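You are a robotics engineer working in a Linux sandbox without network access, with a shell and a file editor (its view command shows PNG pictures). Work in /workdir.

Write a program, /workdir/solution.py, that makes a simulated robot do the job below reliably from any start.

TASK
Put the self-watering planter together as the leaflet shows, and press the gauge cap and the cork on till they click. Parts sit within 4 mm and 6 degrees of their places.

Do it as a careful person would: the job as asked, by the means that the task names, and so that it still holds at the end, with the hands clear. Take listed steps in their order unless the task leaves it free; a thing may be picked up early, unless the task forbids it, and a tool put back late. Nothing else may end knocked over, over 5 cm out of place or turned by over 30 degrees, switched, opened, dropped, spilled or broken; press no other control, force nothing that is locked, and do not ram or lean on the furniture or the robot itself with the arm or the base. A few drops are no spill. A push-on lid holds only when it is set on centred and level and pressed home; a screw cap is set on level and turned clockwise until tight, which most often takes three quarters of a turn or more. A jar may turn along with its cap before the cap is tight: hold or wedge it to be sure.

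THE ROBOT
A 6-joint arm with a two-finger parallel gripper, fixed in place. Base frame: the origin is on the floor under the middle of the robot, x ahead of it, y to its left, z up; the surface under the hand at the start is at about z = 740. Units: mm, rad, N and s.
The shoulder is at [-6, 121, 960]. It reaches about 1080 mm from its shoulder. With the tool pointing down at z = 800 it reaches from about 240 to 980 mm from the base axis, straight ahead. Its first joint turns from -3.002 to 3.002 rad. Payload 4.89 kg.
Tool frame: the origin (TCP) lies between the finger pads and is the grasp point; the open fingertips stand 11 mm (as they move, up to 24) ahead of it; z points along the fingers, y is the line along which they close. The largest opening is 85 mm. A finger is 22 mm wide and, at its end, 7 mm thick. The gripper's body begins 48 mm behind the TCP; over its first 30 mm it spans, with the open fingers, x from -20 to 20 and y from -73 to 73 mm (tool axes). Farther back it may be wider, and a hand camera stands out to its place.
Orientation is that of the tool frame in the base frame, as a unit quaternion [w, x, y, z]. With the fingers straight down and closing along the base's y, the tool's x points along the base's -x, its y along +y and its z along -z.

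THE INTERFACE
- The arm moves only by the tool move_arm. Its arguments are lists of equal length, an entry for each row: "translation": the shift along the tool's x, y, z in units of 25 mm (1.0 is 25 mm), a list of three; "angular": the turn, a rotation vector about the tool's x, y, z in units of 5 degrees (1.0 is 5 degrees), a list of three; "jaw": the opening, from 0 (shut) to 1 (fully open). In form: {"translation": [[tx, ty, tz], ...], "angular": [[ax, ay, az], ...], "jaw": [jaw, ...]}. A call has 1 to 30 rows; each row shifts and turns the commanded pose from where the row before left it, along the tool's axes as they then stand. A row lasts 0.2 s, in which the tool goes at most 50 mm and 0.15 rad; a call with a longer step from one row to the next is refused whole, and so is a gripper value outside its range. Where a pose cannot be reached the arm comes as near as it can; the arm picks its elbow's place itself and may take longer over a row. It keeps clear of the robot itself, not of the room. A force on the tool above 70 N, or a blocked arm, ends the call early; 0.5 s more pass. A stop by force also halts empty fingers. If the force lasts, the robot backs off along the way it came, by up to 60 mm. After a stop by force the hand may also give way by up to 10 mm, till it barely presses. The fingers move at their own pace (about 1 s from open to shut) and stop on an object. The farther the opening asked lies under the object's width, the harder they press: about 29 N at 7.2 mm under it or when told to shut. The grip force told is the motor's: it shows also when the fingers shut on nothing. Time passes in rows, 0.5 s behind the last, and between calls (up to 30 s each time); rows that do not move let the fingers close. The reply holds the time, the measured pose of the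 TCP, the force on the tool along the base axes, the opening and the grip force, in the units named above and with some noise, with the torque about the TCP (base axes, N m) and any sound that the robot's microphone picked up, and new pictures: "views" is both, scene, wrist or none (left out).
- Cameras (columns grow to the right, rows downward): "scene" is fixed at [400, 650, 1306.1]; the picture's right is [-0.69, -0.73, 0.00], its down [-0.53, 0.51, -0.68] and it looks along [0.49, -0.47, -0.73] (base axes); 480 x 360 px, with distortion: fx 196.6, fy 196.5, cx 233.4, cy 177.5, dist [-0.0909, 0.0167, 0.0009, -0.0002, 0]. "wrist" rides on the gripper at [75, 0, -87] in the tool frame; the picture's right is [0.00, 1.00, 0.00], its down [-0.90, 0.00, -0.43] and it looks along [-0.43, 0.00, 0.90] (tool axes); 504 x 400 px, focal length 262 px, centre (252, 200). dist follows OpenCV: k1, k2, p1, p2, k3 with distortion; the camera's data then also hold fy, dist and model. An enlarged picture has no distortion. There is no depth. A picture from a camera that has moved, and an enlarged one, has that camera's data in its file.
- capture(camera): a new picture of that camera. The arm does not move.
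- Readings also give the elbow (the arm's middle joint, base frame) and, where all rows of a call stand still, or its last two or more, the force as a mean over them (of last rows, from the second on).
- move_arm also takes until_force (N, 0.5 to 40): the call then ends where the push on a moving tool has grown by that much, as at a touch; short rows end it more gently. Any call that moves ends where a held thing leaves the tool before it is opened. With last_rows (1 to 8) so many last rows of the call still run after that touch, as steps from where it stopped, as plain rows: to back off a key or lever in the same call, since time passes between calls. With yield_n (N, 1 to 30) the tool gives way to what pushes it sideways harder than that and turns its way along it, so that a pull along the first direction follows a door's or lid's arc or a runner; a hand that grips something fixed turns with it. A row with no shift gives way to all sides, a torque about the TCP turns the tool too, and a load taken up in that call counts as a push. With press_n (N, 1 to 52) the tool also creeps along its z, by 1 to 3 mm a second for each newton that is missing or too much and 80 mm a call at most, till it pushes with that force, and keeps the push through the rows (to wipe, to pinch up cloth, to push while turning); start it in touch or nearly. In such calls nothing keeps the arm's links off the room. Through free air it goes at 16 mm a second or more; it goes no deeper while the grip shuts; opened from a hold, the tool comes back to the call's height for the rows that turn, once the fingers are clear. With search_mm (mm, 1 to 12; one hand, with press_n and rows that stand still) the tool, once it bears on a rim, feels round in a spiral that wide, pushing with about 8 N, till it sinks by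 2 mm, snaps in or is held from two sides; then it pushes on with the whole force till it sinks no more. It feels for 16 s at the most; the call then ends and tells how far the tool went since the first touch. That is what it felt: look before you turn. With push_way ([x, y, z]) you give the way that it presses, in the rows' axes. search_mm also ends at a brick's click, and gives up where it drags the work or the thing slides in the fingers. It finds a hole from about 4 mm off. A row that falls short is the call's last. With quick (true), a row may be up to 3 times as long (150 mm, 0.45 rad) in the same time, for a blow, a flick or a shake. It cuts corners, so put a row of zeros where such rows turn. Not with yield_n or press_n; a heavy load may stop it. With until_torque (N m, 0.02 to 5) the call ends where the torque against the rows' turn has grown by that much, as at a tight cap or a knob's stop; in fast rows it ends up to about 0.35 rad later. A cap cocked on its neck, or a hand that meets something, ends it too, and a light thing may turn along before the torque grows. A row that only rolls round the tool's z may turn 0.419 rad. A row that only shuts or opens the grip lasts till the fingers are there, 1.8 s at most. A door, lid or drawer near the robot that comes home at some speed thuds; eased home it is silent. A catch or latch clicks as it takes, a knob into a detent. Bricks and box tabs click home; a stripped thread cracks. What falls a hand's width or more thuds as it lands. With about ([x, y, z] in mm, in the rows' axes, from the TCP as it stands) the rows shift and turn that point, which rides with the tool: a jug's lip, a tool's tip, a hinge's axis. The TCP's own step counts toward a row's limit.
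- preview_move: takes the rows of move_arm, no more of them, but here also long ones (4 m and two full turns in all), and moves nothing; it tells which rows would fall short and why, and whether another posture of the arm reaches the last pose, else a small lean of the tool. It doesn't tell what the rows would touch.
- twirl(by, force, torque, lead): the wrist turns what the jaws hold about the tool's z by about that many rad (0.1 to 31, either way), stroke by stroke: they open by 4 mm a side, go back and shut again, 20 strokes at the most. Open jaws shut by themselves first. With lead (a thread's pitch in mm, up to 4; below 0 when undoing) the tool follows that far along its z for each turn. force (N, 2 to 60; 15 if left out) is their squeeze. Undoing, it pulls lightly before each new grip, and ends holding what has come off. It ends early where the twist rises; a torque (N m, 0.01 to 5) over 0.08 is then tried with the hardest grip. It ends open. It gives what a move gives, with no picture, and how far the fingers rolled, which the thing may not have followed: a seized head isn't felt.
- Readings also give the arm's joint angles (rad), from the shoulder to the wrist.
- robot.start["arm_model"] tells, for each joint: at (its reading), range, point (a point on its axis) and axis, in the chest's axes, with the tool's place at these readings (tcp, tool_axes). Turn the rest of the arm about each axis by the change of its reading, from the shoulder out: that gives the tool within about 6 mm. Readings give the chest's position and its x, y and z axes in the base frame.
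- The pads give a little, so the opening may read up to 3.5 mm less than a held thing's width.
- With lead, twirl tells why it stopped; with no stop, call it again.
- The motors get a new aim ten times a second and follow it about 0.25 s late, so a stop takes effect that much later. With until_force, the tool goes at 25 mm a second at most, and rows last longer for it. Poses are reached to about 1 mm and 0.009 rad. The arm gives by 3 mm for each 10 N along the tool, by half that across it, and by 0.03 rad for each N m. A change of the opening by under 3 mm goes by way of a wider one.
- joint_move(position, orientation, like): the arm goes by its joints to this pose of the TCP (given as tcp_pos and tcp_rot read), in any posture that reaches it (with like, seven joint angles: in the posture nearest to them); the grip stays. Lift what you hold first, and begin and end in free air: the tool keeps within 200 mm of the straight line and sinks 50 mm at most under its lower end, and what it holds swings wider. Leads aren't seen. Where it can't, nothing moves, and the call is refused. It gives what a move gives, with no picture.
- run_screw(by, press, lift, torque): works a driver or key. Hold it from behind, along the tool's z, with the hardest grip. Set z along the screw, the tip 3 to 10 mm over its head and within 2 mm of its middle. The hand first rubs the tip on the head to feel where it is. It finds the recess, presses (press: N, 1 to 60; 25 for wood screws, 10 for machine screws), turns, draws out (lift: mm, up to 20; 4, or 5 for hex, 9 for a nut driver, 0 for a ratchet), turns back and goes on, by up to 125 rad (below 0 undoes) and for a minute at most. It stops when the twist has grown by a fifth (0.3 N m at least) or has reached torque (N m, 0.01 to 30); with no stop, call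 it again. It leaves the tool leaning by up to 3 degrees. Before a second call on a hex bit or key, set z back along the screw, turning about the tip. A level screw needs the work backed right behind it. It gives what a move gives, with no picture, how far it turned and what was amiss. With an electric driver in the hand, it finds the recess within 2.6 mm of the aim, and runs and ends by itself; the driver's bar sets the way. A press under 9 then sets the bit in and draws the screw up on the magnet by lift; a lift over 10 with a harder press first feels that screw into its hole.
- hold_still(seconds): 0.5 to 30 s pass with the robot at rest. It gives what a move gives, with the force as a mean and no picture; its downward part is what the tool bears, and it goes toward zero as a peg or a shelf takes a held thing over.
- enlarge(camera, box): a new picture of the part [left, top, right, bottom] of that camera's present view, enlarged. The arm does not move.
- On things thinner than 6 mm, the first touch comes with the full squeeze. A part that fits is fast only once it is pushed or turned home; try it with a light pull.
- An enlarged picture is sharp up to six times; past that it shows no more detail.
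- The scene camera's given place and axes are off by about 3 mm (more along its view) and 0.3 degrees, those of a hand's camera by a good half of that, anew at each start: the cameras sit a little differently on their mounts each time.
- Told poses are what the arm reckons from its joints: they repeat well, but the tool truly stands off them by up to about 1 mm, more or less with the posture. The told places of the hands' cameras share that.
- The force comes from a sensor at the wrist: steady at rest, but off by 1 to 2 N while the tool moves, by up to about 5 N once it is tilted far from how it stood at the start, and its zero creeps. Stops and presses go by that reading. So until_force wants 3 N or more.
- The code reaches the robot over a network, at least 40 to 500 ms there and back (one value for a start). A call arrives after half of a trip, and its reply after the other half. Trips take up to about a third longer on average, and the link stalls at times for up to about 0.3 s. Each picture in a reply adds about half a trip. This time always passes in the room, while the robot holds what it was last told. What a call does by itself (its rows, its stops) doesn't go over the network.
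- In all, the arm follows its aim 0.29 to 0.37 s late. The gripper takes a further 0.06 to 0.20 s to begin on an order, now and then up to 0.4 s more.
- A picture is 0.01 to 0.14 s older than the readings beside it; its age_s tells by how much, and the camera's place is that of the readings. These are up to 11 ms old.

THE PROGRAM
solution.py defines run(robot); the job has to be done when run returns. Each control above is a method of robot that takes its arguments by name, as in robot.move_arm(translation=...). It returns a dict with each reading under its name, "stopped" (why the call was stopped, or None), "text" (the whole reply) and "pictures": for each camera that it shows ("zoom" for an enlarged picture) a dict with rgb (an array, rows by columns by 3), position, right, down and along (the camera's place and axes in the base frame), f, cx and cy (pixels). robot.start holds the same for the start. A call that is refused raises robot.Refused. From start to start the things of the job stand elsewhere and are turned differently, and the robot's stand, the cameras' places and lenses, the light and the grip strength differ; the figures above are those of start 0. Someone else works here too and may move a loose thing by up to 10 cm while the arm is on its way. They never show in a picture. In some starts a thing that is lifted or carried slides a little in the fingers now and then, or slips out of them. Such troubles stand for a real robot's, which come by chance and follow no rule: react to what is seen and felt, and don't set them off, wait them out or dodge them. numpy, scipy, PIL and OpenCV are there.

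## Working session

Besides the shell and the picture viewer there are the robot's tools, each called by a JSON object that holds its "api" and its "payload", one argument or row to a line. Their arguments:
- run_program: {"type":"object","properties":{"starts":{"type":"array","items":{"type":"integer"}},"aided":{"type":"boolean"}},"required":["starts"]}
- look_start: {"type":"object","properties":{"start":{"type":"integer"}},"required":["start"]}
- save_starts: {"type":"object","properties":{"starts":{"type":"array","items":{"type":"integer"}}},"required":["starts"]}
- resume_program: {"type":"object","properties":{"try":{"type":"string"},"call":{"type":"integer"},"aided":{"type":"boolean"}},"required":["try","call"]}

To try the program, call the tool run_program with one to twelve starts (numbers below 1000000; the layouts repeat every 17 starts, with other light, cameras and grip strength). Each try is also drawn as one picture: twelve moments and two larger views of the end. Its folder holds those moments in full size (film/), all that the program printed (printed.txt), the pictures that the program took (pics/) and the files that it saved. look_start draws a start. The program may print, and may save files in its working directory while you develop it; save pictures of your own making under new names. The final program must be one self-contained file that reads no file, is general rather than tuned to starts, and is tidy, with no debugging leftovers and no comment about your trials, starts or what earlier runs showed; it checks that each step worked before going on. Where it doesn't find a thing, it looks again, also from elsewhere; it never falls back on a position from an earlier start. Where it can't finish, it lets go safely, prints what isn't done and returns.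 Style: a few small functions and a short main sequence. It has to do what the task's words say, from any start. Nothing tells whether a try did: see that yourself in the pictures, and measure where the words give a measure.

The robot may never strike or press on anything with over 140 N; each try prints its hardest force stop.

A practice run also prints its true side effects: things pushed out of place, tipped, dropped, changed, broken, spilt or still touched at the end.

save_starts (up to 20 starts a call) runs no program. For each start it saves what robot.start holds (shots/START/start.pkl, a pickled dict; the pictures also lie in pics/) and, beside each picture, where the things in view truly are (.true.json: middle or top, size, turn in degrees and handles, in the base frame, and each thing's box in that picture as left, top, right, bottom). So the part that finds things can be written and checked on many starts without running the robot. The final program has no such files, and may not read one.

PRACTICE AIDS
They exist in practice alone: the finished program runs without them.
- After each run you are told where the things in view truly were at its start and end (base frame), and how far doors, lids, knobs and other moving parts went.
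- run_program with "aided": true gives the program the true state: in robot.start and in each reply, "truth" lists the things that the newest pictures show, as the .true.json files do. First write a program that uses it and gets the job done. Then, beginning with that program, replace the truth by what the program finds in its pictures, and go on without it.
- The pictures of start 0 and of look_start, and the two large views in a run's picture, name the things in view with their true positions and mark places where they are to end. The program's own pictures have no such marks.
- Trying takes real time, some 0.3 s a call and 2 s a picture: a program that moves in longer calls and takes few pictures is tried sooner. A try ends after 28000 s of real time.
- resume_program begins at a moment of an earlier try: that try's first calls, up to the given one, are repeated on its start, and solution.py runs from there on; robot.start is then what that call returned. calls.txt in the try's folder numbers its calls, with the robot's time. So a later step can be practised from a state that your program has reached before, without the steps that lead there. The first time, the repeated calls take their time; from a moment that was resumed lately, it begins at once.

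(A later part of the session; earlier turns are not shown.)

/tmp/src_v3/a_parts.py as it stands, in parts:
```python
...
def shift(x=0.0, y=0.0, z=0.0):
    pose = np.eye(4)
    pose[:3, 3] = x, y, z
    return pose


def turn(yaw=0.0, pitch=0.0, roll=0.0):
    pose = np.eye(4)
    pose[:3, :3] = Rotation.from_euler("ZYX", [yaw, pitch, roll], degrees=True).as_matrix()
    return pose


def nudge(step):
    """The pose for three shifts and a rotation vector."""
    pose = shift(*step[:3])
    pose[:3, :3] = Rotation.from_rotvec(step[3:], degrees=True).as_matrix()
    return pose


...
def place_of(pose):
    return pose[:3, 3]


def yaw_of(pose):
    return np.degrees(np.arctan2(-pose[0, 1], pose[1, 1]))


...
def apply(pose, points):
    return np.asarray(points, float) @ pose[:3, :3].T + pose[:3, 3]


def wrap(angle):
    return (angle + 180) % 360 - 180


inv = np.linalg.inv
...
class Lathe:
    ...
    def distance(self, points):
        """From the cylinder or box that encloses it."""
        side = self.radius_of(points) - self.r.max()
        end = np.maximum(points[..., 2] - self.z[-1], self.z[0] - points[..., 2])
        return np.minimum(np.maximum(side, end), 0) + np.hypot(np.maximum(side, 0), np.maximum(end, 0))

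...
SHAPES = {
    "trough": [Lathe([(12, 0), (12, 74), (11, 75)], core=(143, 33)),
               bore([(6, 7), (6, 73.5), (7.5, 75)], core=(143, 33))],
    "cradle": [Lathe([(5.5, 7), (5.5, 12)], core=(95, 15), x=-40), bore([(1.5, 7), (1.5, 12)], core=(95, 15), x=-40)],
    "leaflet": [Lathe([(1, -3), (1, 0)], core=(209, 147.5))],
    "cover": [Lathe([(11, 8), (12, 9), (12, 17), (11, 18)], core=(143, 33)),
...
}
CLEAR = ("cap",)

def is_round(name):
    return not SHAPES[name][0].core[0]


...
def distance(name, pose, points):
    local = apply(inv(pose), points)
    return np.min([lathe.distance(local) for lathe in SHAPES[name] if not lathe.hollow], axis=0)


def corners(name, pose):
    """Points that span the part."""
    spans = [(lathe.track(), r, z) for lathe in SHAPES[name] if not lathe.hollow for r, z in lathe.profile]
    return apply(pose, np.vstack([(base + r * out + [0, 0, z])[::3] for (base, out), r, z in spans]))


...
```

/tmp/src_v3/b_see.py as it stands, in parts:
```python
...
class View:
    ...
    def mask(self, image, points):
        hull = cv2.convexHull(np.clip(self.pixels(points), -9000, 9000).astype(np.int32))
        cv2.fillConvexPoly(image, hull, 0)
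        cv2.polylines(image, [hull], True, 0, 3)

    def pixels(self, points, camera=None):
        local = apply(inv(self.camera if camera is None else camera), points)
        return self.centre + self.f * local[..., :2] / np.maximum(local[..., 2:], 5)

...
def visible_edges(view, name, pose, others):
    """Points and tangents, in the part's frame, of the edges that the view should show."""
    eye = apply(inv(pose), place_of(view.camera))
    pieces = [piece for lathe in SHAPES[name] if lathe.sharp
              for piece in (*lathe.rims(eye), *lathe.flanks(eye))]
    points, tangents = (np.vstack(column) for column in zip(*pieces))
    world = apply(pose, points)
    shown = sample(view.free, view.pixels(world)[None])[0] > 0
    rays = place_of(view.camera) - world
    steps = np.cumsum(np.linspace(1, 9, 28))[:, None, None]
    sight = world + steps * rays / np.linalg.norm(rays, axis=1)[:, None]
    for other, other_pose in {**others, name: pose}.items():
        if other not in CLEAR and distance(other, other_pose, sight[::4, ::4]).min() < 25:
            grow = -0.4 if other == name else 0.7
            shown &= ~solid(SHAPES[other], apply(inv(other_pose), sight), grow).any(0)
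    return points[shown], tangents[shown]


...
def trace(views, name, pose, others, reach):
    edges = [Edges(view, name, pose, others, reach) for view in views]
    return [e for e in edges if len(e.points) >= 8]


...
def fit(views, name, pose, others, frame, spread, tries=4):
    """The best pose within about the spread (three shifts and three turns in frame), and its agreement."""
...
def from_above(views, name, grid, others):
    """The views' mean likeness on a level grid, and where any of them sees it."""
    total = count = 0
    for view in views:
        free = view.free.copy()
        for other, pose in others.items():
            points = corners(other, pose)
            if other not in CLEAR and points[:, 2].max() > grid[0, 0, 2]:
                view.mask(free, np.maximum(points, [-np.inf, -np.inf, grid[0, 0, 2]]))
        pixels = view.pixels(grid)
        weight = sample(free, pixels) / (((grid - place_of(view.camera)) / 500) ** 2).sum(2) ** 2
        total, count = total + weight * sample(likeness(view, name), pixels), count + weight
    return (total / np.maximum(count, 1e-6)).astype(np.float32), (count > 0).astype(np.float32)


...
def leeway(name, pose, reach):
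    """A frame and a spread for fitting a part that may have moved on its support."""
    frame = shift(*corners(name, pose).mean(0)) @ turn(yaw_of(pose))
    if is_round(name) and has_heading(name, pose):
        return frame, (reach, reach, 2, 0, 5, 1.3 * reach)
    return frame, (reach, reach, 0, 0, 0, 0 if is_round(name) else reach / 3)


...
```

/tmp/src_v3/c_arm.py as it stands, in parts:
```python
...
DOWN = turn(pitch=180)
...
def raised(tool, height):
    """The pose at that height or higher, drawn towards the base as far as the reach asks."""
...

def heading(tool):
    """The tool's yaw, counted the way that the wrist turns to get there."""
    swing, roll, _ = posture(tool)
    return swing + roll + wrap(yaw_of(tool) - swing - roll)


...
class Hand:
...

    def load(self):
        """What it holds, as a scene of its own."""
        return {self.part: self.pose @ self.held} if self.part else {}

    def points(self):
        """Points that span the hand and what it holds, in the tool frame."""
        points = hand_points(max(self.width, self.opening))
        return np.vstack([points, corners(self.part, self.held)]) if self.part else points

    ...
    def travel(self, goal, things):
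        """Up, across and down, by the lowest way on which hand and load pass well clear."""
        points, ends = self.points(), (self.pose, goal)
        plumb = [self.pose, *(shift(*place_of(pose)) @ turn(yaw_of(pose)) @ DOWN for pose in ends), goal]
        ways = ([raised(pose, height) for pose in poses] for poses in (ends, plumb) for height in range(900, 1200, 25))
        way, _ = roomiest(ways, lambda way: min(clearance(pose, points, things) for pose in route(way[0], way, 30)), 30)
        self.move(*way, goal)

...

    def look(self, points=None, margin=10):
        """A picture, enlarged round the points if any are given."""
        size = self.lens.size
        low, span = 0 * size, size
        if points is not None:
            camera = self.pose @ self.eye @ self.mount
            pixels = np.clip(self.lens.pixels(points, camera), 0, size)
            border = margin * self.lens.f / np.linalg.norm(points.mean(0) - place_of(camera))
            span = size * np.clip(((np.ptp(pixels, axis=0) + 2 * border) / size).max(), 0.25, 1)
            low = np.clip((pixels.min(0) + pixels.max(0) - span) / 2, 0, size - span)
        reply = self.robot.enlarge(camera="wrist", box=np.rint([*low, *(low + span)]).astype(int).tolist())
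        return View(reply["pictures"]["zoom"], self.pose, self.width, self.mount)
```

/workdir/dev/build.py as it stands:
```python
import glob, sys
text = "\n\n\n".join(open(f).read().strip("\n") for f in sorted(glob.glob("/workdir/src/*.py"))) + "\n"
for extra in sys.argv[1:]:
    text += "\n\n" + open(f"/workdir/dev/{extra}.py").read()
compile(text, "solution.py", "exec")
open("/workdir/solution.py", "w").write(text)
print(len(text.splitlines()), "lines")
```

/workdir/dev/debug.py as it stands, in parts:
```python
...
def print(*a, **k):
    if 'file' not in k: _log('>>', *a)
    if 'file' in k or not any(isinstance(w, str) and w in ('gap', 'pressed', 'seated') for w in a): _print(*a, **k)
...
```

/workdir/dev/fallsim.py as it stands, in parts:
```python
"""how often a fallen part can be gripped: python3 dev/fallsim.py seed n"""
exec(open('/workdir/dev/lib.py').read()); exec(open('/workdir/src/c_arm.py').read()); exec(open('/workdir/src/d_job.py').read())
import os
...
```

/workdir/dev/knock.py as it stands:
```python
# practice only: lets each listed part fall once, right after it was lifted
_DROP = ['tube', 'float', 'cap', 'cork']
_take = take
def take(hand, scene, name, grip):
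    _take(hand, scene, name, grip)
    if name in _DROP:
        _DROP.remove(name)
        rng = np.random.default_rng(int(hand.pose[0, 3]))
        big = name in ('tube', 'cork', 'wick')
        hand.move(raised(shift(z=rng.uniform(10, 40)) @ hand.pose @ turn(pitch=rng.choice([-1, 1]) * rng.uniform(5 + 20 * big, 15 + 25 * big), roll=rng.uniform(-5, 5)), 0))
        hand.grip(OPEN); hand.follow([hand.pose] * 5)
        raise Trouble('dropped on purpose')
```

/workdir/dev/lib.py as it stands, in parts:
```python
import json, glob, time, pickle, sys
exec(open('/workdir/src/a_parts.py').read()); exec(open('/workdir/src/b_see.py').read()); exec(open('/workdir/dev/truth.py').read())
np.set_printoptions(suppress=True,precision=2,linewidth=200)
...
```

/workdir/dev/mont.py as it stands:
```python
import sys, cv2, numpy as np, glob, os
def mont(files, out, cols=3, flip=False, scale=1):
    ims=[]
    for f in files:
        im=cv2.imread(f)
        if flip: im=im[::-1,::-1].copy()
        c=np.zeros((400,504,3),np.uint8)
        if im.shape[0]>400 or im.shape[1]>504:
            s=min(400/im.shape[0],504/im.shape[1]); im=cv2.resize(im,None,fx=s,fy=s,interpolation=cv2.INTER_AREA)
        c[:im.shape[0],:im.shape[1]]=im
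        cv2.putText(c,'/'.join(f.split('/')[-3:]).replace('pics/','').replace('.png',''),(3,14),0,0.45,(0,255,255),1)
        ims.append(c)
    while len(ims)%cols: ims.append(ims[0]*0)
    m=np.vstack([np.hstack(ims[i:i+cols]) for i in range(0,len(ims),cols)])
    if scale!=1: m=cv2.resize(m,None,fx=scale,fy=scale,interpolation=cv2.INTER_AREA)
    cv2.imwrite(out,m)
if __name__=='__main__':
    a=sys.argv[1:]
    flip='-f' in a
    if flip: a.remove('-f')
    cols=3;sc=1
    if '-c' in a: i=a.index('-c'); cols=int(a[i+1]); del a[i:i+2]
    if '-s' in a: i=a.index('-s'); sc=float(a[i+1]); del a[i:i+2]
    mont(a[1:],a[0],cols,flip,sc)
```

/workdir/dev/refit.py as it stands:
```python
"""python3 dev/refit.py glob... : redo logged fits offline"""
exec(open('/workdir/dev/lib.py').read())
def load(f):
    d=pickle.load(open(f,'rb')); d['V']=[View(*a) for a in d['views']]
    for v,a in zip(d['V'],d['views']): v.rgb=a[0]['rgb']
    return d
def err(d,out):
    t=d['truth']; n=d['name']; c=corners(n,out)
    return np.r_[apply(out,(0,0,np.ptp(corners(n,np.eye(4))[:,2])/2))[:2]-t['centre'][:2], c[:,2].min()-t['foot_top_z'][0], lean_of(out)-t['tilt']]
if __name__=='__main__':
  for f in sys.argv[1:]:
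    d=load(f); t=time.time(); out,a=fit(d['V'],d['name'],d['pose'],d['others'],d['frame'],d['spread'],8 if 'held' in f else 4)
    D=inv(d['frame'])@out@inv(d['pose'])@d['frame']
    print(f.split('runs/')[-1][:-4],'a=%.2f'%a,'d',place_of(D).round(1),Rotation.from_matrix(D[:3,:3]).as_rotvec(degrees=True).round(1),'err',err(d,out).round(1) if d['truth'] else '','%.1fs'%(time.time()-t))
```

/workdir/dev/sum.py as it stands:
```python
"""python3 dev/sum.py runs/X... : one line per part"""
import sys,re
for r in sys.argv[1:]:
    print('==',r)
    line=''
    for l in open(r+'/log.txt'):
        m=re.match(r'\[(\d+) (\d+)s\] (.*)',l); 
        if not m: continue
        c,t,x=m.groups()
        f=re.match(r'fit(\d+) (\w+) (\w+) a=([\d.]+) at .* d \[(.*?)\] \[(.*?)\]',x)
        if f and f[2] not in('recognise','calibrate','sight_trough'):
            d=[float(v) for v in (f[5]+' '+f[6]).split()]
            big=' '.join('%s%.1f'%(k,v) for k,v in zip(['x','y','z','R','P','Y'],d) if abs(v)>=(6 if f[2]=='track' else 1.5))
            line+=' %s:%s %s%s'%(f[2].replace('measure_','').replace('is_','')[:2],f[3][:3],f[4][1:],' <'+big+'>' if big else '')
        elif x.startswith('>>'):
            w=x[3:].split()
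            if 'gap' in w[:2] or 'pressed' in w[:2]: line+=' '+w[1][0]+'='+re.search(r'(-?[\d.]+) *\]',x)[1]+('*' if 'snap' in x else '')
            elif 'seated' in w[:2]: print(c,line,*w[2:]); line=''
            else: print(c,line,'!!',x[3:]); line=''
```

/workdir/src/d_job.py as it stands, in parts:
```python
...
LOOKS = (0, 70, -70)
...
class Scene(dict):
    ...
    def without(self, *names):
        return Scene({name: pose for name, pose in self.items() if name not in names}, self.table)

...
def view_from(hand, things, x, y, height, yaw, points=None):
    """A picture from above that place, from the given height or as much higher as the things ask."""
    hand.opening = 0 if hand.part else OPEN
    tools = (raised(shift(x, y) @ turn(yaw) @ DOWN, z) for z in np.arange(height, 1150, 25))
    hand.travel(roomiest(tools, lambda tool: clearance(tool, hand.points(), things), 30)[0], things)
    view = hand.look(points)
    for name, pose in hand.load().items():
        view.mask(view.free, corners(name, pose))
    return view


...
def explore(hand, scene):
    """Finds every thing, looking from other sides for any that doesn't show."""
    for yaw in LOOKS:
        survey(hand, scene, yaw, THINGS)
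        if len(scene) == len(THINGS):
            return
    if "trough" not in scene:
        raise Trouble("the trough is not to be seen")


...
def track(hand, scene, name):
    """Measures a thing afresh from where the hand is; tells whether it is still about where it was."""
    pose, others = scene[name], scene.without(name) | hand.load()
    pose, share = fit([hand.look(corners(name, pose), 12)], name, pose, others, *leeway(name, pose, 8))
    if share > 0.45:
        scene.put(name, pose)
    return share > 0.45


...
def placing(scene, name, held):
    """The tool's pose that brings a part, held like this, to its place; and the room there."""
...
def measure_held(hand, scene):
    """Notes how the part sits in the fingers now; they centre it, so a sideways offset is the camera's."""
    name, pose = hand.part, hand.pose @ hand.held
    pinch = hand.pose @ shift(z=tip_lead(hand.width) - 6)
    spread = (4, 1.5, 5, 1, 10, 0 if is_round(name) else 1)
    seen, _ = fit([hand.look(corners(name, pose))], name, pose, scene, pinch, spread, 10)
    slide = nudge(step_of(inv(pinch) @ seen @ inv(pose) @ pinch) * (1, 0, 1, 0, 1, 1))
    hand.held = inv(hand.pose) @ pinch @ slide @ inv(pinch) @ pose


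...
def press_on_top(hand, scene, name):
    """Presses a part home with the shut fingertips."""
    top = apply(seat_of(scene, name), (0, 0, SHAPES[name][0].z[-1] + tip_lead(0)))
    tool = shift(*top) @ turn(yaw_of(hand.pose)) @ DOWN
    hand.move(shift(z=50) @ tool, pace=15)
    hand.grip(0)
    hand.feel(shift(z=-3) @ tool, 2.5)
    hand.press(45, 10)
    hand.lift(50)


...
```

```bash
cd /workdir && r=runs/028_start28; python3 dev/mont.py -c 3 -s 0.8 /tmp/m.png $r/f041*.jpg $r/f043*.jpg $r/f044*.jpg $r/f046*.jpg $r/f051*.jpg runs/028_start33/f031*.jpg; sed -n '/\[171 /,/\[174 /p' runs/028_start33/log.txt | cut -c1-170
```

```text
[171 413s]       mv 10 {'until_force': 6} [765.1, 262.1, 835.0] F [-0.1, -0.2, 0.1] w 50.8   
[172 415s]       mv 2  [765.1, 262.1, 835.3] F [0.0, 0.1, 0.3] w 29.5   
[173 417s]    truth tube [764.0, 262.0, 788.0] -> [763.0, 262.0, 832.0] 102.0 2 [783.0, 880.0]
[173 417s]       mv 5  [765.1, 261.8, 884.9] F [0.0, 0.7, -0.3] w 29.5   
[174 420s]    truth tube [763.0, 262.0, 832.0] -> [670.0, 70.0, 988.0] 162.0 2 [939.0, 1037.0]
```

View /tmp/m.png

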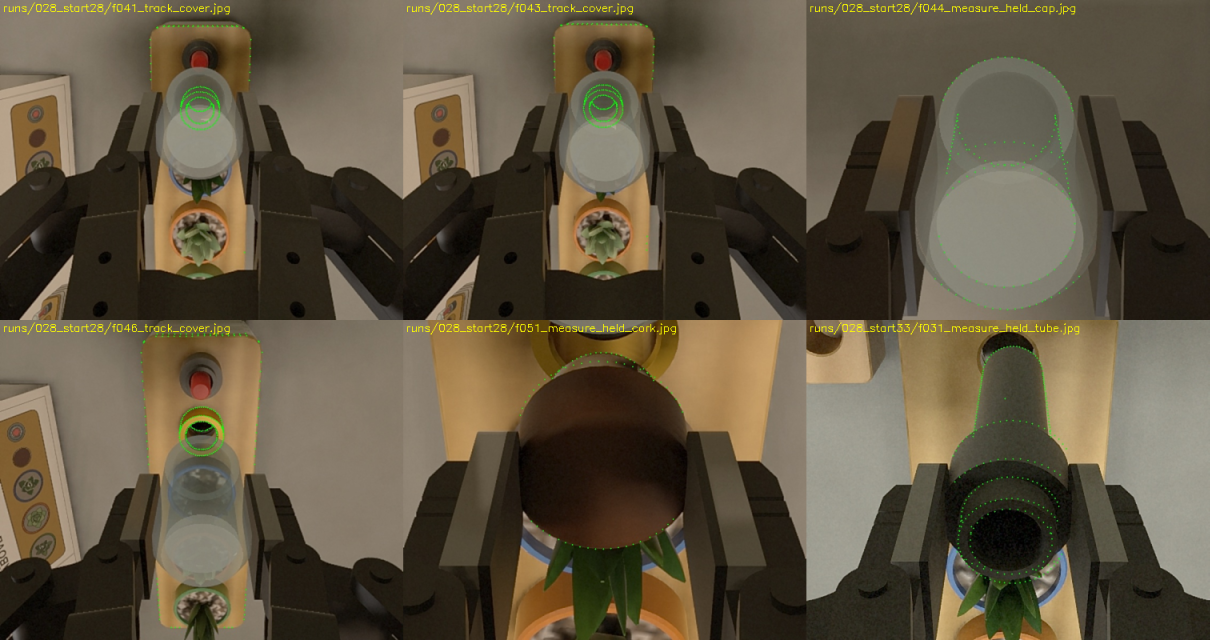

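```bash
cd /workdir && python3 - <<'EOF'
p='src/b_see.py'; s=open(p).read()
s=s.replace('''        if other not in CLEAR and distance(other, other_pose, sight[::4, ::4]).min() < 25:''','''        if not other == name == CLEAR and distance(other, other_pose, sight[::4, ::4]).min() < 25:''')
s=s.replace("if other not in CLEAR and points[:, 2].max()","if points[:, 2].max()")
open(p,'w').write(s)
p='src/a_parts.py'; s=open(p).read()
s=s.replace('CLEAR = ("cap",)','CLEAR = "cap"  # its own far edges show through it')
open(p,'w').write(s)
EOF
cat > dev/heldwide.py <<'EOF'
exec(open('/workdir/dev/refit.py').read().split("if __name__")[0])
part=int(sys.argv[1]); files=sorted(glob.glob('/workdir/runs/02[478]_*/f*measure_held*.pkl'))[part::2]
rng=np.random.default_rng(part); R={}
for f in files:
    d=load(f); n=d['name']; F=d['frame']; yaw=0 if is_round(n) else 1
    base,a0=fit(d['V'],n,d['pose'],d['others'],F,np.array((4,1.5,5,1,10,yaw)),10)
    ref=max([(a0,0,base)]+[(fit(d['V'],n,d['pose'],d['others'],F,np.array((5,1.5,12,1,12,yaw)),24)[::-1][0],1,None)][:0])[2]
    if a0<.6: print('weak',f[-50:],'%.2f'%a0); continue
    for slide in (0,1):
        # pretend that it has slid: start from a pose that is off by the slide
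        s=np.array([rng.uniform(-3,3),0,rng.uniform(4,10),0,rng.uniform(-7,7),0])*slide
        start=F@inv(nudge(s))@inv(F)@(ref if slide else d['pose'])
        for key,spread,tries,bias in (('old',(4,1.5,5,1,10,yaw),10,0),('wide',(5,1.5,11,1,12,yaw),16,0),('bias',(4,1.5,8,1,10,yaw),14,4)):
            t=time.time(); o,a=fit(d['V'],n,shift(z=-bias)@start,d['others'],F,np.array(spread),tries)
            e=np.linalg.norm(place_of(o)[:2]-place_of(ref)[:2]); ez=abs(o[2,3]-ref[2,3])
            R.setdefault((key,slide),[]).append((e,ez,time.time()-t))
            if (e>1 or ez>2) and key!='old': print(key,slide,f[-46:],'e %.1f ez %.1f a %.2f vs %.2f'%(e,ez,a,a0),flush=True)
for k,v in R.items(): v=np.array(v); print(k,len(v),'bad',int(((v[:,0]>1)|(v[:,1]>2)).sum()),'t %.1f'%v[:,2].mean())
EOF
export OMP_NUM_THREADS=1; python3 dev/refit.py runs/028_start28/f04[123]*.pkl; time (python3 dev/heldwide.py 0 > /tmp/h0.txt & python3 dev/heldwide.py 1 > /tmp/h1.txt; wait); cat /tmp/h0.txt /tmp/h1.txt
```

```text
028_start28/f041_track_cover a=0.42 d [-1.4  0.4  0. ] [ 0.   0.  -0.1] err [-0.6  0.9  0.   0. ] 0.5s
028_start28/f042_track_cover a=0.48 d [-1.   1.2  0. ] [ 0.   0.  -0.6] err [0.2 0.6 0.  0. ] 0.5s
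028_start28/f043_track_cover a=0.47 d [-0.9  0.9  0. ] [ 0.   0.  -0.3] err [-0.1  0.4  0.   0. ] 0.5s
bias 1 r/runs/024_start19/f030_measure_held_float.pkl e 0.7 ez 2.4 a 0.75 vs 0.75
weak workdir/runs/024_start26/f038_measure_held_cap.pkl 0.60
weak workdir/runs/028_start28/f044_measure_held_cap.pkl 0.53
('old', 0) 59 bad 0 t 0.5
('wide', 0) 59 bad 0 t 0.9
('bias', 0) 59 bad 0 t 0.8
('old', 1) 59 bad 16 t 0.5
('wide', 1) 59 bad 0 t 0.8
('bias', 1) 59 bad 1 t 0.7
wide 0 r/runs/024_start26/f016_measure_held_green.pkl e 0.6 ez 2.3 a 0.71 vs 0.72
wide 1 ir/runs/024_start29/f022_measure_held_blue.pkl e 0.9 ez 2.9 a 0.74 vs 0.75
weak orkdir/runs/028_start33/f031_measure_held_tube.pkl 0.48
('old', 0) 59 bad 0 t 0.5
('wide', 0) 59 bad 1 t 0.8
('bias', 0) 59 bad 0 t 0.7
('old', 1) 59 bad 15 t 0.5
('wide', 1) 59 bad 1 t 0.8
('bias', 1) 59 bad 0 t 0.7
real	6m2.865s
user	11m31.385s
sys	0m10.196s
```

```bash
cd /workdir && cat > /tmp/v.py <<'EOF'
exec(open('/workdir/dev/refit.py').read().split("if __name__")[0])
d=load('runs/028_start28/f041_track_cover.pkl'); v=d['V'][0]; out=d['out']
im=np.clip((v.rgb[:,:,::-1]/255.)**.7*255,0,255).astype(np.uint8); im[v.free==0,0]+=40
im=cv2.resize(im,None,fx=2.5,fy=2.5,interpolation=cv2.INTER_CUBIC)
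e=trace([v],'cover',out,d['others'],2)[0]; s=e.strength[:,e.half-1:e.half+2].max(1); print(len(s), list(d['others']))
for (u,w),k in zip((e.pixels+.5)*2.5-.5,s): cv2.circle(im,(int(u),int(w)),1,(0,255,0) if k>.4 else (0,0,255),-1)
for u,w in (v.pixels(corners('cap',d['others']['cap']))+.5)*2.5: cv2.circle(im,(int(u),int(w)),2,(255,0,0),-1)
cv2.imwrite('/tmp/m.png',im[:620,300:960])
EOF
OMP_NUM_THREADS=1 python3 /tmp/v.py
```

```text
223 ['trough', 'leaflet', 'holder', 'cork', 'wick', 'green', 'orange', 'blue', 'tube', 'float', 'cap']
```

View /tmp/m.png

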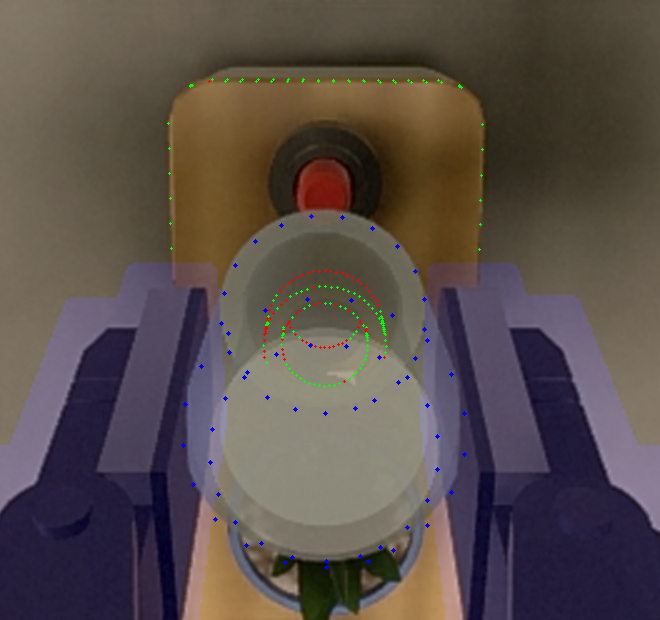

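```bash
cd /workdir && cp /tmp/src_v3/b_see.py src/b_see.py && python3 - <<'EOF'
p='src/a_parts.py'; s=open(p).read()
s=s.replace('CLEAR = "cap"  # its own far edges show through it','CLEAR = ("cap",)')
open(p,'w').write(s)
p='src/c_arm.py'; s=open(p).read()
s=s.replace('''    def load(self):
        """What it holds, as a scene of its own."""
        return {self.part: self.pose @ self.held} if self.part else {}

''','')
s=s.replace('''    def look(self, points=None, margin=10):
        """A picture, enlarged round the points if any are given."""''','''    def look(self, points=None):
        """A picture, enlarged round the points if any are given."""''')
s=s.replace("border = margin * self.lens.f","border = 12 * self.lens.f")
s+='''
    def look_past(self, points=None):
        """Such a picture with what it holds masked."""
        view = self.look(points)
        if self.part:
            view.mask(view.free, corners(self.part, self.pose @ self.held))
        return view
'''
open(p,'w').write(s)
p='src/d_job.py'; s=open(p).read()
s=s.replace('''    view = hand.look(points)
    for name, pose in hand.load().items():
        view.mask(view.free, corners(name, pose))
    return view
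''','''    return hand.look_past(points)
''')
s=s.replace('''    pose, others = scene[name], scene.without(name) | hand.load()
    pose, share = fit([hand.look(corners(name, pose), 12)], name, pose, others, *leeway(name, pose, 8))
''','''    view = hand.look_past(corners(name, scene[name]))
    pose, share = fit([view], name, scene[name], scene, *leeway(name, scene[name], 8))
''')
s=s.replace("spread = (4, 1.5, 5, 1, 10, 0 if is_round(name) else 1)","spread = (5, 1.5, 11, 1, 12, 0 if is_round(name) else 1)").replace("pinch, spread, 10)","pinch, spread, 16)")
s=s.replace('''    for yaw in LOOKS:
        hand.travel(shift(z=step.entry + 120) @ placing''','''    for yaw, rise in zip(LOOKS, (120, 170, 220)):
        hand.travel(shift(z=step.entry + rise) @ placing''')
open(p,'w').write(s)
EOF
grep -n "load()" src/*.py; cat > dev/masktest.py <<'EOF'
exec(open('/workdir/dev/refit.py').read().split("if __name__")[0])
R={}
for f in sorted(glob.glob('/workdir/runs/02[78]_*/f*track_*.pkl')):
    d=load(f); n=d['name']; v=d['V'][0]; cam=place_of(v.camera)
    held=[k for k,p in d['others'].items() if k in SHAPES and k!='leaflet' and p[2,3]>880 and np.linalg.norm(place_of(p)-cam)<260]
    if not held: continue
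    h=held[0]; v.mask(v.free,corners(h,d['others'][h])); o={k:p for k,p in d['others'].items() if k!=h}
    out,a=fit([v],n,d['pose'],o,d['frame'],d['spread']); seat={'wick':-40,'cover':0,'green':-108,'orange':-40,'blue':28,'cork':83}.get(h,128)
    R.setdefault(h,[]).append((a,len(visible_edges(v,n,out,o)[0]),np.linalg.norm(apply(out,(seat,0,0))-apply(d['out'],(seat,0,0))),abs(wrap(yaw_of(out)-yaw_of(d['out'])))))
for h,r in R.items(): r=np.array(r); print(h,len(r),'min',r.min(0),'max',r.max(0))
EOF
OMP_NUM_THREADS=1 python3 dev/masktest.py
```

```text
wick 7 min [  0.81 171.     0.02   0.01] max [  0.88 205.     0.08   0.02]
cover 8 min [  0.75 328.     0.     0.  ] max [  0.83 328.     0.     0.  ]
green 7 min [  0.66 332.     0.     0.  ] max [  0.78 352.     0.02   0.01]
orange 7 min [  0.66 430.     0.01   0.  ] max [  0.73 480.     0.04   0.03]
blue 7 min [  0.65 470.     0.03   0.05] max [  0.75 502.     0.19   0.18]
tube 7 min [  0.63 197.     0.01   0.  ] max [  0.77 270.     0.05   0.03]
float 7 min [  0.7  184.     0.02   0.01] max [  0.77 214.     0.13   0.11]
cap 10 min [ 0.7  53.    0.02  0.  ] max [  0.84 256.     3.73   0.64]
cork 7 min [  0.67 282.     0.     0.  ] max [  0.75 286.     0.09   0.02]
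```

```bash
cd /workdir && python3 - <<'EOF'
p='src/c_arm.py'; s=open(p).read()
s=s.replace('''def heading(tool):''','''def plumb(tool):
    """The same place and yaw, with the fingers straight down."""
    return shift(*place_of(tool)) @ turn(yaw_of(tool)) @ DOWN


def heading(tool):''')
s=s.replace('''        points, ends = self.points(), (self.pose, goal)
        plumb = [self.pose, *(shift(*place_of(pose)) @ turn(yaw_of(pose)) @ DOWN for pose in ends), goal]
        ways = ([raised(pose, height) for pose in poses] for poses in (ends, plumb) for height in range(900, 1200, 25))
''','''        points, plans = self.points(), ([self.pose, goal], [self.pose, plumb(self.pose), plumb(goal), goal])
        ways = ([raised(pose, height) for pose in plan] for plan in plans for height in range(900, 1200, 25))
''')
open(p,'w').write(s)
p='src/d_job.py'; s=open(p).read()
s=s.replace('''        hand.travel(shift(z=step.entry + rise) @ placing(scene, name, hand.held)[0] @ shift(*step.aside), scene)
''','''        tool = plumb(placing(scene, name, hand.held)[0]) @ shift(*step.aside)
        hand.travel(raised(tool, tool[2, 3] + step.entry + rise), scene)
''')
s=s.replace('''    tool = shift(*top) @ turn(yaw_of(hand.pose)) @ DOWN
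''','''    tool = plumb(shift(*top - place_of(hand.pose)) @ hand.pose)
''').replace('''    tool = plumb(shift(*top - place_of(hand.pose)) @ hand.pose)
''','''    tool = shift(*top) @ turn(yaw_of(hand.pose)) @ DOWN
''')
open(p,'w').write(s)
EOF
sed -n '/def put_in/,/^def is_seated/p' src/d_job.py; grep -B12 -A3 "cover gap" runs/028_start28/log.txt | head -24 | cut -c1-170
```

```text
def put_in(hand, scene, name):
    """Takes a standing part to its place, presses it on if it is to click, and lets go of it there."""
    step = STEPS[name]
    grips = upright_grips(name, scene[name])
    take(hand, scene, name, choose_grip(scene, name, grips, lambda grip: placing(scene, name, grip.held)))
    for attempt in range(4):
        bring(hand, scene, name)
        hand.move(shift(z=step.entry + 30) @ placing(scene, name, hand.held)[0], pace=25)
        measure_held(hand, scene)
        goal = placing(scene, name, hand.held)[0]
        if insert(hand, step, goal, attempt):
            break
        hand.lift(goal[2, 3] + step.entry + 40 - hand.pose[2, 3])
    else:
        raise Trouble("it won't go in")
    if step.clicks:
        hand.press(25, 10)
    hand.grip(step.width + 7)
    hand.lift(goal[2, 3] + step.entry + 40 - hand.pose[2, 3])
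    if step.clicks and not hand.clicked:
        press_on_top(hand, scene, name)


def is_seated(hand, scene, name):
[48 141s]    truth cover [474.0, 392.0, 808.0] -> [790.0, 299.0, 953.0] -90.0 0 [934.0, 971.0]
[48 141s]       mv 18  [789.9, 305.2, 964.0] F [-0.2, 0.0, -2.1] w 20.9   
[49 141s] fit012 track trough a=0.81 at [719.2 299.2 740. ] yaw -89.9 d [ 0.1 -0.4  0. ] [0. 0. 0.] err [-0.8  -0.75] dz 0.0
[50 144s]    truth cover [790.0, 299.0, 953.0] -> [718.0, 299.0, 862.0] -90.0 0 [844.0, 881.0]
[50 144s]       mv 6  [718.5, 305.3, 873.7] F [0.0, 0.0, -1.2] w 20.9   
[51 144s] fit013 measure_held cover a=0.74 at [717.4 298.9 844.9] yaw -89.6 d [ 1.2 -0.4 -0.5] [-0.1 -0.1 -0.1] err [-1.69 -0.13] dz 0.8
[52 148s]    truth cover [719.0, 299.0, 863.0] -> [721.0, 299.0, 836.0] -90.0 0 [818.0, 854.0]
[52 148s]       mv 4  [720.8, 305.2, 847.2] F [0.1, -0.1, -1.5] w 20.9   
[53 150s]    truth cover [721.0, 299.0, 836.0] -> [721.0, 299.0, 829.0] -90.0 1 [809.0, 850.0]
[53 150s]       mv 9 {'until_force': 6} [720.6, 305.4, 840.7] F [0.2, 0.3, 1.0] w 20.9  stopped in row 7: the force on the tool changed by as much as was asked; the comma
[54 152s]       mv 5 {'until_force': 9} [720.5, 305.4, 840.7] F [-0.2, 0.8, 0.6] w 20.9  stopped in row 5: the force on the tool changed by as much as was asked; the comm
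[55 154s]       mv 5 {'until_force': 12} [720.6, 305.4, 840.6] F [0.1, 0.4, 0.9] w 20.9  stopped in row 5: the force on the tool changed by as much as was asked; the comm
[55 154s] >> cover gap [0.1 0.2 2.8] 
[56 156s]    truth cover [721.0, 299.0, 829.0] -> [721.0, 298.0, 872.0] -90.0 1 [853.0, 891.0]
[56 156s]       mv 4  [720.8, 304.1, 883.2] F [-0.5, 0.4, -1.7] w 20.9   
[57 159s]    truth cover [721.0, 298.0, 872.0] -> [790.0, 298.0, 952.0] -90.0 1 [931.0, 972.0]
[57 159s]       mv 6  [790.5, 303.7, 963.1] F [0.0, 0.0, -1.5] w 20.9   
[58 160s]       mv 2  [790.8, 304.9, 963.5] F [0.4, -0.3, -1.5] w 20.9   
[59 160s] fit014 track trough a=0.82 at [719.3 299.5 740. ] yaw -89.9 d [-0.3  0.1  0. ] [0. 0. 0.] err [-0.73 -0.48] dz 0.0
[60 164s]    truth cover [791.0, 299.0, 952.0] -> [721.0, 300.0, 863.0] -90.0 1 [843.0, 883.0]
[60 164s]       mv 6  [721.0, 305.7, 874.0] F [0.2, 0.5, -1.3] w 20.9   
[61 164s] fit015 measure_held cover a=0.76 at [719.8 299.  844.8] yaw -89.7 d [ 0.  -0.6  0.5] [ 0.8 -0.  -0.2] err [-1.23  0.2 ] dz 0.2
[62 167s]    truth cover [721.0, 299.0, 863.0] -> [721.0, 299.0, 837.0] -90.0 1 [817.0, 857.0]
[62 167s]       mv 4  [721.1, 305.6, 847.7] F [0.0, 0.1, -0.9] w 20.9   
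```

```bash
cd /workdir && grep -H -B2 "measure_held cover" runs/02[478]_*/log.txt | grep -E "mv|fit" | sed 's/runs.//; s/log.txt.//' | cut -c1-175
```

```text
024_start19/[48 141s]       mv 6  [671.1, 156.5, 874.4] F [0.2, -0.1, -1.2] w 20.8   
024_start19/[49 141s] fit010 measure_held cover a=0.73 at [671.6 150.4 845.7] yaw -89.7 d [-0.4 -0.1 -0.6] [-0.3 -0.2 -0.3] err [0.56 0.38] dz 0.2
024_start24/[48 127s]       mv 6  [670.2, 205.5, 875.5] F [0.0, -0.7, -1.6] w 20.7   
024_start24/[49 127s] fit010 measure_held cover a=0.71 at [670.6 198.7 846.5] yaw -89.5 d [-0.5 -0.9 -0.4] [-0.6 -0.2 -0.1] err [ 0.69 -0.49] dz -1.2
024_start26/[50 120s]       mv 6  [768.8, 257.2, 875.0] F [1.0, 0.3, -1.1] w 21.1   
024_start26/[51 120s] fit010 measure_held cover a=0.75 at [768.6 251.6 845.7] yaw -89.6 d [ 0.   0.3 -0.1] [-0.4  0.3 -0. ] err [0.79 1.48] dz 0.5
024_start26/[59 133s]       mv 6  [770.1, 257.1, 874.5] F [0.2, 0.3, -1.8] w 20.9   
024_start26/[60 133s] fit012 measure_held cover a=0.74 at [770.9 251.5 838.9] yaw -89.9 d [-0.7  0.4  6.4] [-0.   0.3  0.1] err [0.99 1.49] dz 0.4
024_start29/[48 123s]       mv 6  [770.0, 306.4, 874.5] F [0.2, -0.3, -0.6] w 20.8   
024_start29/[49 123s] fit010 measure_held cover a=0.74 at [769.8 301.6 845.3] yaw -90.1 d [ 0.3  1.2 -0.1] [-0.2 -0.5 -0.1] err [-0.36  1.56] dz 0.9
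024_start30/[47 126s]       mv 6  [719.0, 256.8, 875.0] F [0.0, 0.1, -1.1] w 20.7   
024_start30/[48 126s] fit010 measure_held cover a=0.75 at [718.8 249.4 846.2] yaw -89.9 d [ 0.1 -1.5 -0.6] [-0.2 -0.1 -0.1] err [-1.15 -0.72] dz -0.0
024_start31/[48 126s]       mv 2  [819.9, 206.9, 873.9] F [-0.1, -0.3, -0.9] w 21.6   
024_start31/[49 126s] fit010 measure_held cover a=0.77 at [819.6 201.1 844.4] yaw -89.8 d [-0.1  0.2  0.2] [-0.4  1.1 -0.3] err [-1.9   0.03] dz -0.2
027_start22/[73 181s]       mv 6  [770.2, 305.9, 874.6] F [0.1, -0.2, -2.1] w 20.8   
027_start22/[74 181s] fit014 measure_held cover a=0.71 at [770.1 299.5 846. ] yaw -89.3 d [ 0.3 -0.4 -0.7] [ 0.  -0.3 -0.3] err [-0.05 -0.51] dz 1.4
028_start23/[50 121s]       mv 6  [670.6, 156.6, 875.1] F [-0.4, 0.1, -1.2] w 20.8   
028_start23/[51 121s] fit013 measure_held cover a=0.73 at [670.8 150.4 846.5] yaw -89.7 d [-0.1 -0.2 -0.7] [-0.2  0.1 -0.1] err [-0.22  0.37] dz -0.1
028_start25/[50 126s]       mv 6  [669.4, 305.7, 874.7] F [0.1, 0.2, -1.7] w 20.9   
028_start25/[51 126s] fit013 measure_held cover a=0.73 at [669.  299.7 845.5] yaw -90.2 d [ 0.5  0.  -0.1] [-0.2 -0.   0. ] err [-1.1  -0.31] dz 0.2
028_start27/[50 128s]       mv 6  [770.2, 204.7, 874.3] F [0.2, 0.9, -1.4] w 20.9   
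028_start27/[51 128s] fit013 measure_held cover a=0.70 at [771.  198.3 845.1] yaw -89.9 d [-0.7 -0.3 -0.1] [-0.2 -0.4 -0.1] err [-0.14 -0.71] dz 0.6
028_start28/[50 144s]       mv 6  [718.5, 305.3, 873.7] F [0.0, 0.0, -1.2] w 20.9   
028_start28/[51 144s] fit013 measure_held cover a=0.74 at [717.4 298.9 844.9] yaw -89.6 d [ 1.2 -0.4 -0.5] [-0.1 -0.1 -0.1] err [-1.69 -0.13] dz 0.8
028_start28/[60 164s]       mv 6  [721.0, 305.7, 874.0] F [0.2, 0.5, -1.3] w 20.9   
028_start28/[61 164s] fit015 measure_held cover a=0.76 at [719.8 299.  844.8] yaw -89.7 d [ 0.  -0.6  0.5] [ 0.8 -0.  -0.2] err [-1.23  0.2 ] dz 0.2
028_start32/[50 136s]       mv 6  [719.5, 205.7, 874.4] F [0.8, -0.7, -1.2] w 20.8   
028_start32/[51 136s] fit013 measure_held cover a=0.75 at [719.3 199.2 845.9] yaw -90.5 d [ 0.  -0.6 -0.9] [-0.5  0.   0. ] err [-0.64 -0.93] dz -0.1
028_start33/[103 271s]       mv 6  [670.0, 205.5, 875.1] F [0.2, 0.8, -1.3] w 20.9   
028_start33/[104 271s] fit015 measure_held cover a=0.77 at [669.5 199.3 846.7] yaw -89.9 d [ 0.7 -0.3 -0.9] [-0.3 -0.6 -0.1] err [-0.74  0.17] dz -0.0
```

```bash
cd /workdir && sed -i "s/^_DROP = .*/_DROP = ['wick', 'orange', 'tube', 'float', 'cap', 'cork']/" dev/knock.py && python3 dev/build.py debug knock
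```

```text
1285 lines
```

{"api": "run_program", "payload": {
  "starts": [35,37,40],
  "aided": true
}}

```text
start 35: the program ran to its end; ended at 1497 s after 545 calls; force stops 0; side effects: none; picture: runs/029_start35/film.png
truly, at the start (base frame, mm): clay wick middle [752.0, 491.0, 758.0], turned -1.0 degrees; bamboo cover middle [455.0, 297.0, 758.0], turned -108.0 degrees; green potted succulent middle [546.0, -103.0, 795.0], turned -87.0 degrees; orange potted succulent middle [779.0, -172.0, 782.0], turned -114.0 degrees; blue potted succulent middle [610.0, 207.0, 789.0], turned 42.0 degrees; gauge tube middle [764.0, -9.0, 788.0], turned -166.0 degrees; red float middle [691.0, -73.0, 803.0], turned -93.0 degrees; gauge cap middle [616.0, 371.0, 765.0], turned 123.0 degrees; filler cork middle [710.0, 606.0, 755.0], turned -68.0 degrees; gauge holder middle [694.0, -41.0, 758.0], turned -93.0 degrees; ceramic trough middle [720.0, 200.0, 777.0], turned -90.0 degrees
truly, at the end (base frame, mm): bamboo cover middle [721.0, 201.0, 827.0], turned -90.0 degrees; green potted succulent middle [721.0, 308.0, 840.0], turned -42.0 degrees; orange potted succulent middle [721.0, 240.0, 827.0], turned -150.0 degrees; blue potted succulent middle [722.0, 172.0, 834.0], turned 102.0 degrees; gauge tube middle [721.0, 73.0, 805.0], turned 63.0 degrees; red float middle [501.0, -42.0, 747.0], turned 60.0 degrees; gauge cap middle [616.0, 371.0, 765.0], turned 123.0 degrees; filler cork middle [710.0, 606.0, 755.0], turned -68.0 degrees; gauge holder middle [694.0, -41.0, 758.0], turned -93.0 degrees; ceramic trough middle [720.0, 200.0, 777.0], turned -90.0 degrees
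wick: dropped on purpose
orange: dropped on purpose
tube: dropped on purpose
tube: it slipped out of the fingers
float: dropped on purpose
float: the fingers missed it
Stopped: the float could not be put in. Not done: float, cap, cork.

start 37: the program ran to its end; ended at 1460 s after 544 calls; force stops 0; side effects: none; picture: runs/029_start37/film.png
truly, at the start (base frame, mm): clay wick middle [579.0, 605.0, 758.0], turned -129.0 degrees; bamboo cover middle [443.0, 367.0, 758.0], turned -26.0 degrees; green potted succulent middle [715.0, -51.0, 795.0], turned -95.0 degrees; orange potted succulent middle [526.0, 105.0, 782.0], turned 76.0 degrees; blue potted succulent middle [623.0, 8.0, 789.0], turned 66.0 degrees; gauge tube middle [581.0, -73.0, 788.0], turned -161.0 degrees; red float middle [792.0, -63.0, 803.0], turned -104.0 degrees; gauge cap middle [792.0, 679.0, 765.0], turned 44.0 degrees; filler cork middle [732.0, 564.0, 755.0], turned 141.0 degrees; ceramic trough middle [720.0, 250.0, 777.0], turned -90.0 degrees; gauge holder middle [800.0, -32.0, 758.0], turned -104.0 degrees
truly, at the end (base frame, mm): bamboo cover middle [720.0, 250.0, 827.0], turned -90.0 degrees; green potted succulent middle [721.0, 357.0, 840.0], turned 11.0 degrees; orange potted succulent middle [720.0, 289.0, 827.0], turned 123.0 degrees; blue potted succulent middle [721.0, 221.0, 834.0], turned 111.0 degrees; gauge tube middle [721.0, 121.0, 805.0], turned 177.0 degrees; red float middle [601.0, -48.0, 747.0], turned 58.0 degrees; gauge cap middle [792.0, 679.0, 765.0], turned 44.0 degrees; filler cork middle [732.0, 564.0, 755.0], turned 141.0 degrees; gauge holder middle [803.0, -32.0, 758.0], turned -100.0 degrees; ceramic trough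 middle [720.0, 250.0, 777.0], turned -90.0 degrees
wick: dropped on purpose
green: it slipped out of the fingers
orange: dropped on purpose
tube: dropped on purpose
float: dropped on purpose
float: it slipped out of the fingers
Stopped: the float could not be put in. Not done: float, cap, cork.

start 40: the program ran to its end; ended at 817 s after 240 calls; force stops 0; side effects: none; picture: runs/029_start40/film.png
truly, at the start (base frame, mm): clay wick middle [390.0, 564.0, 758.0], turned 138.0 degrees; bamboo cover middle [461.0, 214.0, 758.0], turned -79.0 degrees; green potted succulent middle [876.0, -92.0, 795.0], turned 141.0 degrees; orange potted succulent middle [683.0, -127.0, 782.0], turned 93.0 degrees; blue potted succulent middle [508.0, -60.0, 789.0], turned -99.0 degrees; gauge tube middle [714.0, -261.0, 788.0], turned -126.0 degrees; red float middle [773.0, -101.0, 803.0], turned -85.0 degrees; gauge cap middle [679.0, 463.0, 765.0], turned -53.0 degrees; filler cork middle [642.0, 399.0, 755.0], turned 4.0 degrees; ceramic trough middle [670.0, 150.0, 777.0], turned -90.0 degrees; gauge holder middle [770.0, -69.0, 758.0], turned -85.0 degrees
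truly, at the end (base frame, mm): clay wick middle [351.0, 592.0, 755.0], turned 138.0 degrees; bamboo cover middle [461.0, 214.0, 758.0], turned -79.0 degrees; green potted succulent middle [876.0, -92.0, 795.0], turned 141.0 degrees; orange potted succulent middle [683.0, -127.0, 782.0], turned 93.0 degrees; blue potted succulent middle [508.0, -60.0, 789.0], turned -99.0 degrees; gauge tube middle [714.0, -261.0, 788.0], turned -126.0 degrees; red float middle [773.0, -101.0, 803.0], turned -85.0 degrees; gauge cap middle [679.0, 463.0, 765.0], turned -53.0 degrees; filler cork middle [642.0, 399.0, 755.0], turned 4.0 degrees; ceramic trough middle [670.0, 150.0, 777.0], turned -90.0 degrees; planter leaflet middle [878.0, 318.0, 873.0], turned -80.0 degrees; gauge holder middle [770.0, -69.0, 758.0], turned -85.0 degrees
wick: dropped on purpose
wick: the fingers missed it
wick: the fingers missed it
wick: the fingers missed it
wick: the fingers missed it
wick: the fingers missed it
Stopped: the wick could not be put in. Not done: wick, cover, green, orange, blue, tube, float, cap, cork.
```

```bash
cd /workdir && python3 dev/sum.py runs/029_start35 runs/029_start37 | cut -c1-210; python3 dev/sum.py runs/029_start40 | head -8 | cut -c1-210
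```

```text
== runs/029_start35
31  tr:wic .94 !! wick: dropped on purpose
46  !! located wick [671. 461. 764.] lean 0 truth [672.0, 461.0, 758.0] 0
65  tr:wic .92 tr:tro .86 he:wic .91 g=-0.1 se:wic .71
83  tr:cov .78 tr:tro .84 he:cov .78 g=0.4 se:cov .77
103  tr:gre .77 tr:cov .75 he:gre .74 g=-0.2 se:gre .82
112  tr:ora .79 !! orange: dropped on purpose
128  !! located orange [ 740. -213.  768.] lean 79 truth [749.0, -205.0, 767.0] 79
161  tr:ora .77 he:ora .70 <x-2.2 P1.8> tr:ora .79 tr:cov .70 he:ora .78 g=-0.1 se:ora .78
180  tr:blu .79 tr:cov .74 he:blu .79 g=-0.4 se:blu .82
189  tr:tub .81 !! tube: dropped on purpose
204  !! located tube [778. -47. 753.] lean 87 truth [779.0, -36.0, 753.0] 87
214  tr:tub .83 he:tub .83 <x-1.8 z-2.0 P3.1> !! tube: it slipped out of the fingers
229  !! located tube [572.  -6. 753.] lean 87 truth [570.0, 5.0, 753.0] 87
263  tr:tub .76 he:tub .86 <x2.2> tr:tub .77 tr:cov .64 he:tub .75 g=0.4 se:tub .69
272  tr:flo .81 !! float: dropped on purpose
288  !! located float [732. -41. 767.] lean 118 truth [728.0, -46.0, 771.0] 117
295  tr:flo .68 !! float: the fingers missed it
310  !! located float [732. -41. 766.] lean 117 truth [728.0, -46.0, 771.0] 117
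345  tr:flo .72 he:flo .81 !! located float [ 583. -126.  746.] lean 92 truth [579.0, -119.0, 747.0] 90
375  tr:flo .82 he:flo .75 <z-3.1 P2.5> !! located float [495. -38. 745.] lean 91 truth [501.0, -42.0, 747.0] 90
407  tr:flo .79 he:flo .73 !! located float [494. -39. 745.] lean 91 truth [501.0, -42.0, 747.0] 90
440  tr:flo .81 he:flo .72 !! located float [494. -37. 745.] lean 91 truth [500.0, -41.0, 747.0] 90
471  tr:flo .78 he:flo .73 !! located float [495. -38. 745.] lean 91 truth [501.0, -42.0, 747.0] 90
500  tr:flo .80 he:flo .70 !! located float [495. -39. 745.] lean 91 truth [501.0, -43.0, 747.0] 90
531  tr:flo .80 he:flo .72 !! located float [494. -38. 745.] lean 91 truth [500.0, -42.0, 747.0] 90
544  tr:flo .80 he:flo .68 !! Stopped: the float could not be put in. Not done: float, cap, cork.
== runs/029_start37
31  tr:wic .92 !! wick: dropped on purpose
46  !! located wick [508. 514. 764.] lean 0 truth [510.0, 516.0, 758.0] 0
65  tr:wic .95 tr:tro .87 he:wic .87 g=-0.2 se:wic .63
83  tr:cov .75 tr:tro .74 he:cov .72 g=0.4 se:cov .73
91  tr:gre .73 !! green: it slipped out of the fingers
108  !! located green [ 632. -139.  769.] lean 78 truth [633.0, -135.0, 770.0] 79
140  tr:gre .71 he:gre .80 <x-2.1 P-3.5> tr:gre .78 tr:cov .69 he:gre .74 <z6.1> g=-0.5 se:gre .82
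149  tr:ora .81 !! orange: dropped on purpose
164  !! located orange [575. 120. 768.] lean 79 truth [565.0, 118.0, 767.0] 79
196  tr:ora .77 he:ora .71 <x1.9 z-3.9 P-5.9> tr:ora .83 tr:cov .65 he:ora .75 g=-0.6 se:ora .78
214  tr:blu .77 tr:cov .67 he:blu .79 g=-0.2 se:blu .80
223  tr:tub .77 !! tube: dropped on purpose
238  !! located tube [600. -34. 753.] lean 87 truth [595.0, -44.0, 753.0] 87
270  tr:tub .73 he:tub .79 <x2.1 z-2.3> tr:tub .77 tr:cov .69 he:tub .77 g=0.1 se:tub .73
279  tr:flo .80 !! float: dropped on purpose
297  !! located float [ 931. -105.  745.] lean 92 truth [927.0, -111.0, 747.0] 90
304  tr:flo .74 !! float: it slipped out of the fingers
322  !! located float [925. -96. 746.] lean 92 truth [921.0, -102.0, 747.0] 90
354  tr:flo .75 he:flo .76 !! located float [ 682. -131.  746.] lean 91 truth [679.0, -124.0, 747.0] 90
384  tr:flo .64 he:flo .78 <x-3.5 z-1.9 P3.4> !! located float [594. -44. 746.] lean 91 truth [601.0, -47.0, 747.0] 90
413  tr:flo .80 he:flo .71 <z-1.7> !! located float [594. -44. 745.] lean 91 truth [601.0, -48.0, 747.0] 90
442  tr:flo .80 he:flo .72 !! located float [593. -44. 746.] lean 91 truth [600.0, -47.0, 747.0] 90
472  tr:flo .79 he:flo .68 <z-1.8> !! located float [593. -44. 746.] lean 91 truth [600.0, -47.0, 747.0] 90
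501  tr:flo .78 he:flo .68 !! located float [594. -44. 746.] lean 91 truth [601.0, -48.0, 747.0] 90
530  tr:flo .79 he:flo .74 !! located float [594. -45. 746.] lean 91 truth [601.0, -49.0, 747.0] 90
543  tr:flo .79 he:flo .72 <z-2.5 R-4.5> !! Stopped: the float could not be put in. Not done: float, cap, cork.
== runs/029_start40
31  tr:wic .94 !! wick: dropped on purpose
47  !! located wick [334. 573. 764.] lean 0 truth [335.0, 576.0, 755.0] 90
55  tr:wic .49 !! wick: the fingers missed it
73  !! located wick [332. 575. 764.] lean 0 truth [335.0, 576.0, 755.0] 90
82  tr:wic .51 !! wick: the fingers missed it
98  !! located wick [340. 584. 764.] lean 0 truth [344.0, 585.0, 755.0] 90
105  tr:wic .50 !! wick: the fingers missed it
```

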